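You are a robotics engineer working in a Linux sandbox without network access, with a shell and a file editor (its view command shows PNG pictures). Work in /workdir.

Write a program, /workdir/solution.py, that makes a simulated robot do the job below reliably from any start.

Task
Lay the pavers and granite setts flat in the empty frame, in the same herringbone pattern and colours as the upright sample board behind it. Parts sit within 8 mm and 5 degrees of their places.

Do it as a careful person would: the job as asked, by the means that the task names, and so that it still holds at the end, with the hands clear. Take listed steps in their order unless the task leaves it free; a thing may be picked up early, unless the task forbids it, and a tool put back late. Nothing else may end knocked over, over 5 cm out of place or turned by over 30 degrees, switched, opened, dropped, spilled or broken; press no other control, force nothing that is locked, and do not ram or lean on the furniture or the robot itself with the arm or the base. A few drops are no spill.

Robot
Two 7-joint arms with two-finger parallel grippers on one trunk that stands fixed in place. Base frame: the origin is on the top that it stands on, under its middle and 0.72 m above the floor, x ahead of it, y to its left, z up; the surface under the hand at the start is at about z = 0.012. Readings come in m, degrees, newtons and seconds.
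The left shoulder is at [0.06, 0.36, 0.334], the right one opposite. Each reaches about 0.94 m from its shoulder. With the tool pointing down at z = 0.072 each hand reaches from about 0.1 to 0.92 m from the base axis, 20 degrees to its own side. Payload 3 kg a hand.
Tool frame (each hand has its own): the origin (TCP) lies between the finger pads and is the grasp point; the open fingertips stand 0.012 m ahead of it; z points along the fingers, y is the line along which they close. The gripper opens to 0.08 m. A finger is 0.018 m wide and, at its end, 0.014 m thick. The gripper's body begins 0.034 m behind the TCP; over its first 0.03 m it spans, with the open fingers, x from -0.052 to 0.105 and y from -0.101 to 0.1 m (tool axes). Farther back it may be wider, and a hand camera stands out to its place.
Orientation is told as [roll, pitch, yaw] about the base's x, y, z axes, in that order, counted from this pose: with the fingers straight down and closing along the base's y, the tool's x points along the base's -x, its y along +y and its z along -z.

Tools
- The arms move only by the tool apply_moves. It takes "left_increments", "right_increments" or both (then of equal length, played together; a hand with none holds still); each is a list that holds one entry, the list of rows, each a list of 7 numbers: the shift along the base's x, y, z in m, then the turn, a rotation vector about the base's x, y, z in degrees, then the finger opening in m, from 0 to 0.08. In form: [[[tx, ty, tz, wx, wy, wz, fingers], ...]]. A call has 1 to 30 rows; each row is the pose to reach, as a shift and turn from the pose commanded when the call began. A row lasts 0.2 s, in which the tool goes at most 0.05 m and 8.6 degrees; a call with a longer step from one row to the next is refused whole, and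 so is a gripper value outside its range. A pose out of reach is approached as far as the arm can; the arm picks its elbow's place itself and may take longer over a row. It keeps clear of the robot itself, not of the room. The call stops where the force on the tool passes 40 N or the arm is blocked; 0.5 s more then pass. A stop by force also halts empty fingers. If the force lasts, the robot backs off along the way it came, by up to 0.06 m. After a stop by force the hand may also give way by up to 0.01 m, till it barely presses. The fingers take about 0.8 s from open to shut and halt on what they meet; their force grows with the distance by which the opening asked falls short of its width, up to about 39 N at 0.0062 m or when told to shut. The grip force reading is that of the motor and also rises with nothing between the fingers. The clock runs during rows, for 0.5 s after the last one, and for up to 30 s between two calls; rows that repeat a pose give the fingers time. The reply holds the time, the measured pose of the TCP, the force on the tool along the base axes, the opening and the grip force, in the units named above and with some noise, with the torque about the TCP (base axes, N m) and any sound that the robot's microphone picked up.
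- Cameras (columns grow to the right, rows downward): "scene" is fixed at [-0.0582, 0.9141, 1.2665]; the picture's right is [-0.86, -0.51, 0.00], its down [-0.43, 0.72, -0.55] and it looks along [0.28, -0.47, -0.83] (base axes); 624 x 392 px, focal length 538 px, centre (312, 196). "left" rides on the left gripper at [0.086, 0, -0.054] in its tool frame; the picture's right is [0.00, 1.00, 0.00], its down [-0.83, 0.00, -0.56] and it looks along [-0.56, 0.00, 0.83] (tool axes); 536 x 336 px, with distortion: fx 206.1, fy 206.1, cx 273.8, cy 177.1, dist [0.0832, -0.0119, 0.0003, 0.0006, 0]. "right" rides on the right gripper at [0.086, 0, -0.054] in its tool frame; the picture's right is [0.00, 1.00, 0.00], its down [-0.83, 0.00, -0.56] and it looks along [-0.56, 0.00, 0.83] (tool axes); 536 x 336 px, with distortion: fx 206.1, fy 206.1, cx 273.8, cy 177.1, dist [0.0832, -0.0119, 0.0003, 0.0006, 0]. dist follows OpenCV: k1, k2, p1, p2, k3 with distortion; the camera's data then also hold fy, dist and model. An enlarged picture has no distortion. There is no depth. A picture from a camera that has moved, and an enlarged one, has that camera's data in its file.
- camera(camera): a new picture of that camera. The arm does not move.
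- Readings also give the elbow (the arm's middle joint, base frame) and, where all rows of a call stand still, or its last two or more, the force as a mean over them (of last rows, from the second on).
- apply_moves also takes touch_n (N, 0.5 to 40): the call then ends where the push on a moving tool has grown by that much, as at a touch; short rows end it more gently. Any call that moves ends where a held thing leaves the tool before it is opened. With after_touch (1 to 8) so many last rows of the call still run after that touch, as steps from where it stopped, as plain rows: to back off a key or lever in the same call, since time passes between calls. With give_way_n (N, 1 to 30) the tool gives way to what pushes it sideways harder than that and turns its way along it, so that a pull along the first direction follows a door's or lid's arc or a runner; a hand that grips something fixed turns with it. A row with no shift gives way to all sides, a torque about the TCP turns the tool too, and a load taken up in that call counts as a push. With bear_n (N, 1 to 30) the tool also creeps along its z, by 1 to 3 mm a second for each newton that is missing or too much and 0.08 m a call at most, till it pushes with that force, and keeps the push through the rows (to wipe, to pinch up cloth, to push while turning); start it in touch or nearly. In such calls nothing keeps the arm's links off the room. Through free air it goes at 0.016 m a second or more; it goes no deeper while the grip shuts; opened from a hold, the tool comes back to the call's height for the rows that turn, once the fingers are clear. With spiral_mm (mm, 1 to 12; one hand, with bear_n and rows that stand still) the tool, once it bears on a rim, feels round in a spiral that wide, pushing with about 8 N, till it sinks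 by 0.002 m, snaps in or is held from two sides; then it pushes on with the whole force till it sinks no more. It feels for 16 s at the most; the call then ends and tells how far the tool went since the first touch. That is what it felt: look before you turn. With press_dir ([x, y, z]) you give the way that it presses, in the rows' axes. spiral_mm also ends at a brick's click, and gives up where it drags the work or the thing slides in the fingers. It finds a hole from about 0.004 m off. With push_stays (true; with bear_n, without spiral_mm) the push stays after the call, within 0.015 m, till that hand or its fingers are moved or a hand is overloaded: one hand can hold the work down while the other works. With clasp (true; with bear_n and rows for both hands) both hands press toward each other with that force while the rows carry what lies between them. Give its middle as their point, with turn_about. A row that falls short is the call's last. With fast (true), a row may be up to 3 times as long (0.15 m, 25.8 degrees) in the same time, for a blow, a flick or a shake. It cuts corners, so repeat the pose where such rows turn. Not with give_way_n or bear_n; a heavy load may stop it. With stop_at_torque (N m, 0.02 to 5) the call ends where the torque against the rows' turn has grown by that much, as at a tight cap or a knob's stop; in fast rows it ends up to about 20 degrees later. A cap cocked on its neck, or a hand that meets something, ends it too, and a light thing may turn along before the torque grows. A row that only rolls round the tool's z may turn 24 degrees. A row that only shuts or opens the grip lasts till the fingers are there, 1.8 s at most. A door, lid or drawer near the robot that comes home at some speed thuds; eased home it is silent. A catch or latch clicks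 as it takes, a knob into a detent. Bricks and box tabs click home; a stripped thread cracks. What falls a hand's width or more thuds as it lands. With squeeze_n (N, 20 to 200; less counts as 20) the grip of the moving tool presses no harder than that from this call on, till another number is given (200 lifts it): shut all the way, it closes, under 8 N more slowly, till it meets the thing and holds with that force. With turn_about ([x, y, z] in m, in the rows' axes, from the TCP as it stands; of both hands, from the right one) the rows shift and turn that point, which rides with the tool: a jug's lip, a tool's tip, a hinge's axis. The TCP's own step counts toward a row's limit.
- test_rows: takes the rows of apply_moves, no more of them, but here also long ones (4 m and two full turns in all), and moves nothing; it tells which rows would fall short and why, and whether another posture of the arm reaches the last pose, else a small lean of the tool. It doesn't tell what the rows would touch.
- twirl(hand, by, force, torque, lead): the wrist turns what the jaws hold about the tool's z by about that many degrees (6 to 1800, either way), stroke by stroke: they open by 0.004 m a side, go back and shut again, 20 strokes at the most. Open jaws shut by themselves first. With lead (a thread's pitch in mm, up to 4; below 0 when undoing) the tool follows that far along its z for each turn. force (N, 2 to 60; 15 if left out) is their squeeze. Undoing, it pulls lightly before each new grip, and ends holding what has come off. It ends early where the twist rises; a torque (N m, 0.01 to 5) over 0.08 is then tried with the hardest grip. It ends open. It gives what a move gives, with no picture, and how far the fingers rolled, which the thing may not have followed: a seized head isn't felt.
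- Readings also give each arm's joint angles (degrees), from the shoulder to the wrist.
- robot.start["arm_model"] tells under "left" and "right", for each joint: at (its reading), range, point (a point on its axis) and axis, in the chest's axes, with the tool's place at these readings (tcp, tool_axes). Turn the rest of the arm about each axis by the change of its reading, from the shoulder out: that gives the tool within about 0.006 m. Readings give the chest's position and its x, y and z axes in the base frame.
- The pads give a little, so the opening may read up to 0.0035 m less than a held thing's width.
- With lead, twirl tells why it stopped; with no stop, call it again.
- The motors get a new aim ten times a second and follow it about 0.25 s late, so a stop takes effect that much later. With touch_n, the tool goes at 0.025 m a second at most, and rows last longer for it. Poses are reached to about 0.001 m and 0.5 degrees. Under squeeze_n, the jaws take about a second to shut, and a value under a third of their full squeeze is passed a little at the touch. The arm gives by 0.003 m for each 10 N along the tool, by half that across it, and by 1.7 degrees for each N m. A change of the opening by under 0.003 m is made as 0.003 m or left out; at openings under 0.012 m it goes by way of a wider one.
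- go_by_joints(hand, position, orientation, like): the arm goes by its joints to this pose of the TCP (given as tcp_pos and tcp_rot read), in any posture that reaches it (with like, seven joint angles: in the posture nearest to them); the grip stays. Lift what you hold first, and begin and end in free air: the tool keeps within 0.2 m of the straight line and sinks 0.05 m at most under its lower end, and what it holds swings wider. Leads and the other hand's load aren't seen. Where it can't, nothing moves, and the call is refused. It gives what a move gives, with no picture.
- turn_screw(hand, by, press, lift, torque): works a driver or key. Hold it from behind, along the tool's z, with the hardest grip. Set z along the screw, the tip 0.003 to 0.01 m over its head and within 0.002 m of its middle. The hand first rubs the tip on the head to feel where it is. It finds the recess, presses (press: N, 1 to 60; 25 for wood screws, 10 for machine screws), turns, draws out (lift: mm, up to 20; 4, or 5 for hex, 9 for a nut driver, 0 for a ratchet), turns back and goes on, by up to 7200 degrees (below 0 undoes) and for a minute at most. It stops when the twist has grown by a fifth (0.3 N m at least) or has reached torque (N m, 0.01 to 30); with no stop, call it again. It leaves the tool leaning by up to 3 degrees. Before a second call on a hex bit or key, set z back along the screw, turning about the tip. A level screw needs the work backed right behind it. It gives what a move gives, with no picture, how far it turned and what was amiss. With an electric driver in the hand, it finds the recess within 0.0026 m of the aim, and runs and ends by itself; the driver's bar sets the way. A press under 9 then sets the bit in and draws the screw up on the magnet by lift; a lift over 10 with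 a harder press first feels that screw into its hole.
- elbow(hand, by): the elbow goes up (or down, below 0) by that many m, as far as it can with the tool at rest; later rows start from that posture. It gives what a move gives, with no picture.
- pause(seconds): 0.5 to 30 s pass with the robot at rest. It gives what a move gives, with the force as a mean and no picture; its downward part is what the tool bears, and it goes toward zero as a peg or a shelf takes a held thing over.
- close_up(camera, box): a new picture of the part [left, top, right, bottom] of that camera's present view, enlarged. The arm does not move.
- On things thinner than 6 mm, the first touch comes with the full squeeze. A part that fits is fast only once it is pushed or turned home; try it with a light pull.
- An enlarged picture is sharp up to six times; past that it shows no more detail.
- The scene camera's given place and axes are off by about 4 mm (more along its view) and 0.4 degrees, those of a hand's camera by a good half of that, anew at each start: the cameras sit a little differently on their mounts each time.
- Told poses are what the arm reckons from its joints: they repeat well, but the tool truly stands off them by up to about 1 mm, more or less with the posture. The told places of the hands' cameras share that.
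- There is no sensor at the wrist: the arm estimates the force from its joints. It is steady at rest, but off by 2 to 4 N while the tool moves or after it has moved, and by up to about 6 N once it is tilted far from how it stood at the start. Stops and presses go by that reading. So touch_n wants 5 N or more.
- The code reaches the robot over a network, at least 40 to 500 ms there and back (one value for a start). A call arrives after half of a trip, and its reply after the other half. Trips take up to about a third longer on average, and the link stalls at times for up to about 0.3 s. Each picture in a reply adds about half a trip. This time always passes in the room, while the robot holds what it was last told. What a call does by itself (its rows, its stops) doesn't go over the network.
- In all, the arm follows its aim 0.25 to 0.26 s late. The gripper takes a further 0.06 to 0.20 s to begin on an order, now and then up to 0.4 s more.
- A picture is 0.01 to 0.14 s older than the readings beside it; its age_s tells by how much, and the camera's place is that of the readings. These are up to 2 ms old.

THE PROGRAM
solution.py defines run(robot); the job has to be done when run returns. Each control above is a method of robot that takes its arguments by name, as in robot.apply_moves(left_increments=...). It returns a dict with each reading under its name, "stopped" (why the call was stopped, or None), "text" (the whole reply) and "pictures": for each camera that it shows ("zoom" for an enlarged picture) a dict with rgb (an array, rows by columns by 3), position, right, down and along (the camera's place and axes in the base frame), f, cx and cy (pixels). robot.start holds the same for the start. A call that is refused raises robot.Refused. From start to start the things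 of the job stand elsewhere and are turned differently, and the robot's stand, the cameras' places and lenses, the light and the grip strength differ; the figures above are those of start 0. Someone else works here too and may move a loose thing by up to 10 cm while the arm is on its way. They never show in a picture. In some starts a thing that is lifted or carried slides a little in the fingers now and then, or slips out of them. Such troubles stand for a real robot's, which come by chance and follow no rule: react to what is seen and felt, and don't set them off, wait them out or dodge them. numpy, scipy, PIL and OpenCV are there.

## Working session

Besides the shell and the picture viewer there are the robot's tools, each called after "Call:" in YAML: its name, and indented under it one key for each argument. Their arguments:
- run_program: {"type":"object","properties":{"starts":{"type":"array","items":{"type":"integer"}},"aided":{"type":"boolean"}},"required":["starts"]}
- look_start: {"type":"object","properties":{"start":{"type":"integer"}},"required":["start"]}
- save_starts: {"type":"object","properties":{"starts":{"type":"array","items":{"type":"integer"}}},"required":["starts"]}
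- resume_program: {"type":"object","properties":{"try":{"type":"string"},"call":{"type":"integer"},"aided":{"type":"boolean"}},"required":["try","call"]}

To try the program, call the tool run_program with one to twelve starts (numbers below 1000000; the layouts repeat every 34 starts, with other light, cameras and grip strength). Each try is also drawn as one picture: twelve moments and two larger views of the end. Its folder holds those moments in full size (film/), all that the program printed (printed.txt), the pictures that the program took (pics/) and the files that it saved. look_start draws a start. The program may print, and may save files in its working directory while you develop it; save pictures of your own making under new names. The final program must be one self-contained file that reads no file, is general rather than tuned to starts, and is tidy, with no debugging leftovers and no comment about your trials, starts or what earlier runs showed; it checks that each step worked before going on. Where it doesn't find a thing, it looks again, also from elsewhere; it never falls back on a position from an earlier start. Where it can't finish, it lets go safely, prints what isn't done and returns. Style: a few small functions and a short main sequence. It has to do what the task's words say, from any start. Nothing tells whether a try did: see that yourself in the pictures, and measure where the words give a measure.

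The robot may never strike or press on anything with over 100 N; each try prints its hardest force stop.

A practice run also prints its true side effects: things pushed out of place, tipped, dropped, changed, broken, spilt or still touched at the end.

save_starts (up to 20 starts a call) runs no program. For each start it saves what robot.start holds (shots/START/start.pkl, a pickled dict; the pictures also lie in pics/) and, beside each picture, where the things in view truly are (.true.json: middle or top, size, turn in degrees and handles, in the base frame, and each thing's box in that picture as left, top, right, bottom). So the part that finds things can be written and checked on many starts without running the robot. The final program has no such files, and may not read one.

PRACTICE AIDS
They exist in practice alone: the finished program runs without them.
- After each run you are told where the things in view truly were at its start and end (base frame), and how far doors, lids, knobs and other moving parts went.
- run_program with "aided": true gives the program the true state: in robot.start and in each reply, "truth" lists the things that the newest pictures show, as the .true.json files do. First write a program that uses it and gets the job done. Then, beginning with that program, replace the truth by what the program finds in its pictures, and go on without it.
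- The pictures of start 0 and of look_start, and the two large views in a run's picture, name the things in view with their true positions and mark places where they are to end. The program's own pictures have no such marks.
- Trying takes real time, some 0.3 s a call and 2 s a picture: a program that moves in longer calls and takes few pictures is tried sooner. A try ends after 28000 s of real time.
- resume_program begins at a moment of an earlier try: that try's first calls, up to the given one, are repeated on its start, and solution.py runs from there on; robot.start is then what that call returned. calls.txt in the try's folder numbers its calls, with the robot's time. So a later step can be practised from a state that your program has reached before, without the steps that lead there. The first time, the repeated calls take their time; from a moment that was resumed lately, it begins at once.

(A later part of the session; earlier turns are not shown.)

Call:
run_program:
  starts: [102,103,105,106,108,110,116,120]

```text
start 102: the program ran to its end; ended at 747 s after 521 calls; force stops 0; side effects: none; picture: runs/026_start102/film.png
truly, at the start (base frame, m): granite sett middle [0.221, 0.184, 0.015], turned 72.0 degrees; beige paver middle [0.586, -0.324, 0.015], turned -10.0 degrees; beige paver middle [0.595, -0.106, 0.015], turned 25.0 degrees; granite sett middle [0.254, 0.102, 0.015], turned -92.0 degrees; red paver middle [0.415, 0.505, 0.015], turned 1.0 degrees; red paver middle [0.639, 0.537, 0.015], turned -15.0 degrees; red paver middle [0.347, 0.405, 0.015], turned 30.0 degrees; red paver middle [0.451, -0.104, 0.015], turned -2.0 degrees; granite sett middle [0.199, 0.262, 0.015], turned -104.0 degrees; beige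 paver middle [0.375, 0.606, 0.015], turned -37.0 degrees; beige paver middle [0.557, 0.41, 0.015], turned 47.0 degrees; beige paver middle [0.586, -0.219, 0.015], turned -18.0 degrees; granite sett middle [0.226, 0.022, 0.015], turned -109.0 degrees; granite sett middle [0.235, 0.401, 0.015], turned -74.0 degrees; red paver middle [0.422, -0.29, 0.015], turned -7.0 degrees; red paver middle [0.299, -0.137, 0.015], turned -26.0 degrees
truly, at the end (base frame, m): granite sett middle [0.503, 0.304, 0.027], turned 0.0 degrees; beige paver middle [0.374, 0.15, 0.027], turned 0.0 degrees; beige paver middle [0.478, 0.254, 0.027], turned 0.0 degrees; granite sett middle [0.348, 0.201, 0.027], turned -90.0 degrees; red paver middle [0.4, 0.227, 0.027], turned -90.0 degrees; red paver middle [0.452, 0.177, 0.027], turned -91.0 degrees; red paver middle [0.35, 0.074, 0.027], turned 90.0 degrees; red paver middle [0.401, 0.022, 0.027], turned 90.0 degrees; granite sett middle [0.452, -0.006, 0.027], turned 91.0 degrees; beige paver middle [0.426, 0.304, 0.027], turned 0.0 degrees; beige paver middle [0.478, 0.048, 0.027], turned 180.0 degrees; beige paver middle [0.427, 0.099, 0.027], turned 0.0 degrees; granite sett middle [0.503, 0.202, 0.027], turned 180.0 degrees; granite sett middle [0.351, -0.006, 0.027], turned -91.0 degrees; red paver middle [0.349, 0.278, 0.027], turned 90.0 degrees; red paver middle [0.504, 0.125, 0.027], turned -90.0 degrees
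All parts are laid.

start 103: the program ran to its end; ended at 781 s after 427 calls; force stops 0; side effects: none; picture: runs/026_start103/film.png
truly, at the start (base frame, m): granite sett middle [0.212, 0.085, 0.015], turned -82.0 degrees; beige paver middle [0.59, -0.412, 0.015], turned 171.0 degrees; beige paver middle [0.605, -0.192, 0.015], turned -2.0 degrees; granite sett middle [0.234, 0.012, 0.015], turned -84.0 degrees; red paver middle [0.353, 0.408, 0.015], turned -10.0 degrees; red paver middle [0.601, 0.483, 0.015], turned 20.0 degrees; red paver middle [0.35, 0.326, 0.015], turned -9.0 degrees; red paver middle [0.373, -0.207, 0.015], turned 35.0 degrees; granite sett middle [0.223, 0.216, 0.015], turned -114.0 degrees; beige paver middle [0.449, 0.526, 0.015], turned -13.0 degrees; beige paver middle [0.607, 0.349, 0.015], turned -24.0 degrees; beige paver middle [0.593, -0.301, 0.015], turned -4.0 degrees; granite sett middle [0.26, -0.059, 0.015], turned -89.0 degrees; granite sett middle [0.241, 0.361, 0.015], turned 169.0 degrees; red paver middle [0.433, -0.388, 0.015], turned -5.0 degrees; red paver middle [0.35, -0.31, 0.015], turned 4.0 degrees
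truly, at the end (base frame, m): granite sett middle [0.504, 0.204, 0.027], turned -180.0 degrees; beige paver middle [0.426, -0.001, 0.027], turned -180.0 degrees; beige paver middle [0.478, -0.052, 0.027], turned 0.0 degrees; granite sett middle [0.349, 0.102, 0.027], turned -179.0 degrees; red paver middle [0.4, -0.077, 0.027], turned -90.0 degrees; red paver middle [0.503, 0.024, 0.027], turned -90.0 degrees; red paver middle [0.349, -0.027, 0.027], turned 91.0 degrees; red paver middle [0.401, 0.127, 0.027], turned 90.0 degrees; granite sett middle [0.502, 0.101, 0.027], turned -180.0 degrees; beige paver middle [0.374, 0.049, 0.027], turned 0.0 degrees; beige paver middle [0.426, 0.204, 0.027], turned 1.0 degrees; beige paver middle [0.477, 0.153, 0.027], turned 0.0 degrees; granite sett middle [0.452, -0.106, 0.027], turned -90.0 degrees; granite sett middle [0.35, -0.104, 0.027], turned 0.0 degrees; red paver middle [0.452, 0.076, 0.027], turned 90.0 degrees; red paver middle [0.349, 0.179, 0.027], turned -91.0 degrees
All parts are laid.

start 105: the program ran to its end; ended at 666 s after 405 calls; force stops 0; side effects: none; picture: runs/026_start105/film.png
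truly, at the start (base frame, m): granite sett middle [0.236, 0.081, 0.015], turned -78.0 degrees; beige paver middle [0.562, -0.424, 0.015], turned 12.0 degrees; beige paver middle [0.54, -0.195, 0.015], turned 1.0 degrees; granite sett middle [0.254, 0.01, 0.015], turned -93.0 degrees; red paver middle [0.413, 0.402, 0.015], turned -8.0 degrees; red paver middle [0.572, 0.507, 0.015], turned 29.0 degrees; red paver middle [0.359, 0.3, 0.015], turned 9.0 degrees; red paver middle [0.377, -0.232, 0.015], turned 7.0 degrees; granite sett middle [0.23, 0.166, 0.015], turned -117.0 degrees; beige paver middle [0.405, 0.53, 0.015], turned 6.0 degrees; beige paver middle [0.634, 0.324, 0.015], turned -36.0 degrees; beige paver middle [0.561, -0.305, 0.015], turned -19.0 degrees; granite sett middle [0.21, -0.092, 0.015], turned -118.0 degrees; granite sett middle [0.232, 0.316, 0.015], turned 163.0 degrees; red paver middle [0.349, -0.395, 0.015], turned 6.0 degrees; red paver middle [0.364, -0.309, 0.015], turned 7.0 degrees
truly, at the end (base frame, m): granite sett middle [0.347, 0.102, 0.027], turned -178.0 degrees; beige paver middle [0.426, 0.206, 0.027], turned 0.0 degrees; beige paver middle [0.477, -0.052, 0.027], turned 0.0 degrees; granite sett middle [0.45, -0.104, 0.027], turned -90.0 degrees; red paver middle [0.452, 0.076, 0.027], turned -89.0 degrees; red paver middle [0.503, 0.026, 0.027], turned -90.0 degrees; red paver middle [0.348, 0.18, 0.027], turned 92.0 degrees; red paver middle [0.4, 0.129, 0.027], turned 90.0 degrees; granite sett middle [0.503, 0.102, 0.027], turned 179.0 degrees; beige paver middle [0.425, 0.0, 0.027], turned 0.0 degrees; beige paver middle [0.477, 0.153, 0.027], turned 0.0 degrees; beige paver middle [0.374, 0.052, 0.027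], turned 1.0 degrees; granite sett middle [0.504, 0.204, 0.027], turned -90.0 degrees; granite sett middle [0.348, -0.105, 0.027], turned 3.0 degrees; red paver middle [0.348, -0.025, 0.027], turned 90.0 degrees; red paver middle [0.4, -0.078, 0.027], turned 90.0 degrees
All parts are laid.

start 106: the program ran to its end; ended at 703 s after 402 calls; force stops 0; side effects: none; picture: runs/026_start106/film.png
truly, at the start (base frame, m): granite sett middle [0.237, 0.194, 0.015], turned -94.0 degrees; beige paver middle [0.575, -0.31, 0.015], turned 22.0 degrees; beige paver middle [0.56, -0.106, 0.015], turned 19.0 degrees; granite sett middle [0.262, 0.11, 0.015], turned -95.0 degrees; red paver middle [0.416, 0.503, 0.015], turned 12.0 degrees; red paver middle [0.553, 0.541, 0.015], turned 133.0 degrees; red paver middle [0.369, 0.407, 0.015], turned 4.0 degrees; red paver middle [0.419, -0.105, 0.015], turned -28.0 degrees; granite sett middle [0.232, 0.28, 0.015], turned -85.0 degrees; beige paver middle [0.366, 0.604, 0.015], turned -10.0 degrees; beige paver middle [0.529, 0.409, 0.015], turned -4.0 degrees; beige paver middle [0.555, -0.211, 0.015], turned -6.0 degrees; granite sett middle [0.255, 0.034, 0.015], turned -93.0 degrees; granite sett middle [0.274, 0.383, 0.015], turned -93.0 degrees; red paver middle [0.378, -0.33, 0.015], turned 22.0 degrees; red paver middle [0.365, -0.208, 0.015], turned -13.0 degrees
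truly, at the end (base frame, m): granite sett middle [0.502, 0.306, 0.027], turned 180.0 degrees; beige paver middle [0.426, 0.304, 0.027], turned 0.0 degrees; beige paver middle [0.427, 0.1, 0.027], turned 0.0 degrees; granite sett middle [0.453, -0.004, 0.027], turned -89.0 degrees; red paver middle [0.401, 0.023, 0.027], turned -90.0 degrees; red paver middle [0.504, 0.125, 0.027], turned 90.0 degrees; red paver middle [0.35, 0.074, 0.027], turned -91.0 degrees; red paver middle [0.4, 0.227, 0.027], turned -90.0 degrees; granite sett middle [0.347, 0.202, 0.027], turned -180.0 degrees; beige paver middle [0.375, 0.151, 0.027], turned 0.0 degrees; beige paver middle [0.478, 0.048, 0.027], turned 0.0 degrees; beige paver middle [0.478, 0.254, 0.027], turned 0.0 degrees; granite sett middle [0.503, -0.003, 0.027], turned -180.0 degrees; granite sett middle [0.348, -0.004, 0.027], turned -179.0 degrees; red paver middle [0.348, 0.279, 0.027], turned 89.0 degrees; red paver middle [0.452, 0.176, 0.027], turned -90.0 degrees
All parts are laid.

start 108: the program ran to its end; ended at 802 s after 432 calls; force stops 0; side effects: none; picture: runs/026_start108/film.png
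truly, at the start (base frame, m): granite sett middle [0.238, -0.007, 0.015], turned -107.0 degrees; beige paver middle [0.559, -0.518, 0.015], turned 106.0 degrees; beige paver middle [0.545, -0.291, 0.015], turned 5.0 degrees; granite sett middle [0.254, -0.084, 0.015], turned -179.0 degrees; red paver middle [0.502, 0.314, 0.015], turned 0.0 degrees; red paver middle [0.629, 0.334, 0.015], turned 18.0 degrees; red paver middle [0.422, 0.219, 0.015], turned -12.0 degrees; red paver middle [0.404, -0.317, 0.015], turned -4.0 degrees; granite sett middle [0.269, 0.068, 0.015], turned -98.0 degrees; beige paver middle [0.409, 0.435, 0.015], turned -34.0 degrees; beige paver middle [0.633, 0.197, 0.015], turned 18.0 degrees; beige paver middle [0.583, -0.366, 0.015], turned -2.0 degrees; granite sett middle [0.235, -0.171, 0.015], turned 110.0 degrees; granite sett middle [0.213, 0.179, 0.015], turned -90.0 degrees; red paver middle [0.305, -0.51, 0.015], turned 27.0 degrees; red paver middle [0.444, -0.418, 0.015], turned 19.0 degrees
truly, at the end (base frame, m): granite sett middle [0.503, -0.205, 0.027], turned 179.0 degrees; beige paver middle [0.427, 0.104, 0.027], turned 0.0 degrees; beige paver middle [0.427, -0.101, 0.027], turned 0.0 degrees; granite sett middle [0.452, -0.205, 0.027], turned -180.0 degrees; red paver middle [0.503, -0.075, 0.027], turned -90.0 degrees; red paver middle [0.349, 0.078, 0.027], turned -91.0 degrees; red paver middle [0.401, 0.027, 0.027], turned -90.0 degrees; red paver middle [0.401, -0.181, 0.027], turned 90.0 degrees; granite sett middle [0.347, -0.207, 0.027], turned -91.0 degrees; beige paver middle [0.477, 0.053, 0.027], turned 0.0 degrees; beige paver middle [0.478, -0.153, 0.027], turned 0.0 degrees; beige paver middle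 [0.375, -0.05, 0.027], turned 0.0 degrees; granite sett middle [0.502, 0.002, 0.027], turned 180.0 degrees; granite sett middle [0.348, 0.001, 0.027], turned 179.0 degrees; red paver middle [0.349, -0.128, 0.027], turned 90.0 degrees; red paver middle [0.452, -0.024, 0.027], turned 90.0 degrees
All parts are laid.

start 110: the program ran to its end; ended at 704 s after 456 calls; force stops 0; side effects: none; picture: runs/026_start110/film.png
truly, at the start (base frame, m): granite sett middle [0.256, 0.182, 0.015], turned -75.0 degrees; beige paver middle [0.557, -0.279, 0.015], turned 1.0 degrees; beige paver middle [0.59, -0.089, 0.015], turned 11.0 degrees; granite sett middle [0.208, 0.097, 0.015], turned -89.0 degrees; red paver middle [0.425, 0.506, 0.015], turned 10.0 degrees; red paver middle [0.567, 0.624, 0.015], turned -68.0 degrees; red paver middle [0.393, 0.419, 0.015], turned -3.0 degrees; red paver middle [0.379, -0.123, 0.015], turned -12.0 degrees; granite sett middle [0.218, 0.258, 0.015], turned -77.0 degrees; beige paver middle [0.288, 0.565, 0.015], turned -43.0 degrees; beige paver middle [0.644, 0.411, 0.015], turned 157.0 degrees; beige paver middle [0.535, -0.205, 0.015], turned 3.0 degrees; granite sett middle [0.247, 0.007, 0.015], turned -96.0 degrees; granite sett middle [0.277, 0.397, 0.015], turned -93.0 degrees; red paver middle [0.421, -0.333, 0.015], turned 29.0 degrees; red paver middle [0.325, -0.229, 0.015], turned -1.0 degrees
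truly, at the end (base frame, m): granite sett middle [0.451, -0.006, 0.027], turned -90.0 degrees; beige paver middle [0.426, 0.099, 0.027], turned 0.0 degrees; beige paver middle [0.425, 0.305, 0.027], turned 0.0 degrees; granite sett middle [0.503, 0.305, 0.027], turned 180.0 degrees; red paver middle [0.4, 0.022, 0.027], turned -90.0 degrees; red paver middle [0.502, 0.125, 0.027], turned -90.0 degrees; red paver middle [0.348, 0.074, 0.027], turned -89.0 degrees; red paver middle [0.452, 0.176, 0.027], turned -90.0 degrees; granite sett middle [0.502, -0.004, 0.027], turned -179.0 degrees; beige paver middle [0.477, 0.253, 0.027], turned -1.0 degrees; beige paver middle [0.477, 0.048, 0.027], turned -179.0 degrees; beige paver middle [0.373, 0.151, 0.027], turned 0.0 degrees; granite sett middle [0.348, 0.202, 0.027], turned -90.0 degrees; granite sett middle [0.348, -0.007, 0.027], turned 179.0 degrees; red paver middle [0.399, 0.228, 0.027], turned 90.0 degrees; red paver middle [0.348, 0.279, 0.027], turned -90.0 degrees
All parts are laid.

start 116: the program ran to its end; ended at 940 s after 485 calls; force stops 0; side effects: none; picture: runs/026_start116/film.png
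truly, at the start (base frame, m): granite sett middle [0.248, 0.091, 0.015], turned -90.0 degrees; beige paver middle [0.566, -0.419, 0.015], turned -101.0 degrees; beige paver middle [0.584, -0.218, 0.015], turned 17.0 degrees; granite sett middle [0.257, 0.01, 0.015], turned -61.0 degrees; red paver middle [0.414, 0.409, 0.015], turned 3.0 degrees; red paver middle [0.643, 0.473, 0.015], turned -15.0 degrees; red paver middle [0.398, 0.326, 0.015], turned 15.0 degrees; red paver middle [0.348, -0.197, 0.015], turned -31.0 degrees; granite sett middle [0.214, 0.161, 0.015], turned -81.0 degrees; beige paver middle [0.404, 0.514, 0.015], turned -131.0 degrees; beige paver middle [0.643, 0.303, 0.015], turned 174.0 degrees; beige paver middle [0.545, -0.312, 0.015], turned -4.0 degrees; granite sett middle [0.272, -0.076, 0.015], turned -164.0 degrees; granite sett middle [0.295, 0.292, 0.015], turned -101.0 degrees; red paver middle [0.417, -0.385, 0.015], turned 9.0 degrees; red paver middle [0.396, -0.289, 0.015], turned -1.0 degrees
truly, at the end (base frame, m): granite sett middle [0.348, 0.102, 0.027], turned -180.0 degrees; beige paver middle [0.426, 0.206, 0.027], turned 180.0 degrees; beige paver middle [0.478, 0.154, 0.027], turned 0.0 degrees; granite sett middle [0.452, -0.103, 0.027], turned -90.0 degrees; red paver middle [0.4, -0.077, 0.027], turned -91.0 degrees; red paver middle [0.503, 0.025, 0.027], turned -90.0 degrees; red paver middle [0.35, -0.026, 0.027], turned -90.0 degrees; red paver middle [0.402, 0.128, 0.027], turned -90.0 degrees; granite sett middle [0.502, 0.206, 0.027], turned 180.0 degrees; beige paver middle [0.427, -0.001, 0.027], turned 0.0 degrees; beige paver middle [0.478, -0.052, 0.027], turned 180.0 degrees; beige paver middle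 [0.375, 0.052, 0.027], turned 1.0 degrees; granite sett middle [0.347, -0.103, 0.027], turned 179.0 degrees; granite sett middle [0.503, -0.105, 0.027], turned -89.0 degrees; red paver middle [0.452, 0.077, 0.027], turned 89.0 degrees; red paver middle [0.349, 0.18, 0.027], turned 90.0 degrees
All parts are laid.

start 120: the program ran to its end; ended at 712 s after 421 calls; force stops 0; side effects: none; picture: runs/026_start120/film.png
truly, at the start (base frame, m): granite sett middle [0.242, 0.141, 0.015], turned -98.0 degrees; beige paver middle [0.546, -0.337, 0.015], turned 15.0 degrees; beige paver middle [0.602, -0.145, 0.015], turned -39.0 degrees; granite sett middle [0.261, 0.065, 0.015], turned -87.0 degrees; red paver middle [0.403, 0.46, 0.015], turned 5.0 degrees; red paver middle [0.573, 0.5, 0.015], turned -92.0 degrees; red paver middle [0.378, 0.374, 0.015], turned -18.0 degrees; red paver middle [0.352, -0.143, 0.015], turned 0.0 degrees; granite sett middle [0.266, 0.225, 0.015], turned -102.0 degrees; beige paver middle [0.311, 0.575, 0.015], turned -122.0 degrees; beige paver middle [0.578, 0.288, 0.015], turned -88.0 degrees; beige paver middle [0.522, -0.249, 0.015], turned 10.0 degrees; granite sett middle [0.184, 0.036, 0.015], turned -68.0 degrees; granite sett middle [0.178, 0.217, 0.015], turned -95.0 degrees; red paver middle [0.362, -0.335, 0.015], turned 7.0 degrees; red paver middle [0.33, -0.237, 0.015], turned 7.0 degrees
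truly, at the end (base frame, m): granite sett middle [0.502, -0.055, 0.027], turned 180.0 degrees; beige paver middle [0.477, 0.203, 0.027], turned 0.0 degrees; beige paver middle [0.477, -0.003, 0.027], turned 0.0 degrees; granite sett middle [0.451, -0.054, 0.027], turned -90.0 degrees; red paver middle [0.401, 0.177, 0.027], turned -89.0 degrees; red paver middle [0.504, 0.075, 0.027], turned -90.0 degrees; red paver middle [0.35, 0.229, 0.027], turned -89.0 degrees; red paver middle [0.35, 0.023, 0.027], turned -89.0 degrees; granite sett middle [0.35, -0.056, 0.027], turned -90.0 degrees; beige paver middle [0.427, 0.255, 0.027], turned 0.0 degrees; beige paver middle [0.427, 0.05, 0.027], turned 0.0 degrees; beige paver middle [0.374, 0.1, 0.027], turned 1.0 degrees; granite sett middle [0.503, 0.152, 0.027], turned -90.0 degrees; granite sett middle [0.348, 0.153, 0.027], turned -88.0 degrees; red paver middle [0.452, 0.127, 0.027], turned 90.0 degrees; red paver middle [0.401, -0.028, 0.027], turned -90.0 degrees
All parts are laid.
```

```bash
cd /workdir && cmp solution.py tmp/final_a.py && echo same && ls runs/026_start102 runs/026_start102/film && cat tmp/st.py && head -5 runs/026_start102/calls.txt && tail -3 runs/026_start102/calls.txt
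```

```text
same
runs/026_start102:
calls.txt
film
film.png
pics
printed.txt
solution.py

runs/026_start102/film:
00_0s.png
01_30s.png
02_68s.png
03_99s.png
04_127s.png
05_181s.png
06_230s.png
07_326s.png
08_411s.png
09_508s.png
10_698s.png
11_747s.png
import glob,re,sys,numpy as np
np.set_printoptions(precision=1,suppress=True,linewidth=200)
def nums(s): return [float(x) for x in re.findall(r'-?\d+\.?\d*(?:e-?\d+)?',s)]
R=[]
for f in sorted(sum([glob.glob(f'/workdir/runs/{r}_start*/log.txt') for r in sys.argv[1:]],[])):
    cur=None
    for n,l in enumerate(open(f)):
        if l.startswith('calibrated right'): fy=nums(l)[1]
        if l.startswith('CHOOSE'):
            g=re.findall(r'\[([^\]]*)\]',l); cur=dict(f=f.split('/')[-2],n=n,kind=l.split()[3],arm=l.split()[2],grip=nums(g[1]),goal=nums(g[2]),low=[],mv=None,stop=0)
        elif cur is None: continue
        elif l.startswith('MOVE'): cur['mv']=l.split()[1]
        elif l.startswith('  lower'): cur['low'].append(nums(l))
        elif l.startswith('  held'): cur['held']=nums(l)
        elif 'STOP' in l: cur['stop']+=1
        elif l.startswith('PUT') and cur['mv']=='layings' and cur['low'] and 'True' in l:
            o=nums(l); g=cur['goal']; c,s=np.cos(np.radians(g[5])),np.sin(np.radians(g[5]))
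            cur['off']=np.array([c*o[0]-s*o[1],s*o[0]+c*o[1],o[5]]); cur['place']=(round((g[0]-0.347)/0.026),round((g[1]-fy+0.156)/0.026)); R.append(cur)
print(len(R))
for p in sorted({r['place'] for r in R},reverse=True):
    S=[r for r in R if r['place']==p]; O=np.array([r['off'] for r in S])
    print(p,S[0]['kind'],len(S),'mean',O.mean(0),'sd',O.std(0),'max',abs(O).max(0),'rise',np.round(np.percentile([r['low'][-1][2] for r in S],[0,50,100])*1e3))
for r in R:
    if abs(r['off'][2])>3 or np.linalg.norm(r['off'][:2])>4: print(r['f'],r['n'],r['kind'],r['arm'],r['place'],r['off'],'grip',np.array(r['grip'])*[1e3,1e3,1e3,1,1,1],'low',r['low'],'held',np.array(r['held'][1:7]),r['stop'])
1 1.0 s apply_moves
2 2.1 s apply_moves
3 4.8 s go_by_joints
4 6.3 s go_by_joints
5 10.4 s apply_moves
519 738.6 s close_up
520 745.6 s apply_moves
521 746.5 s go_by_joints
```

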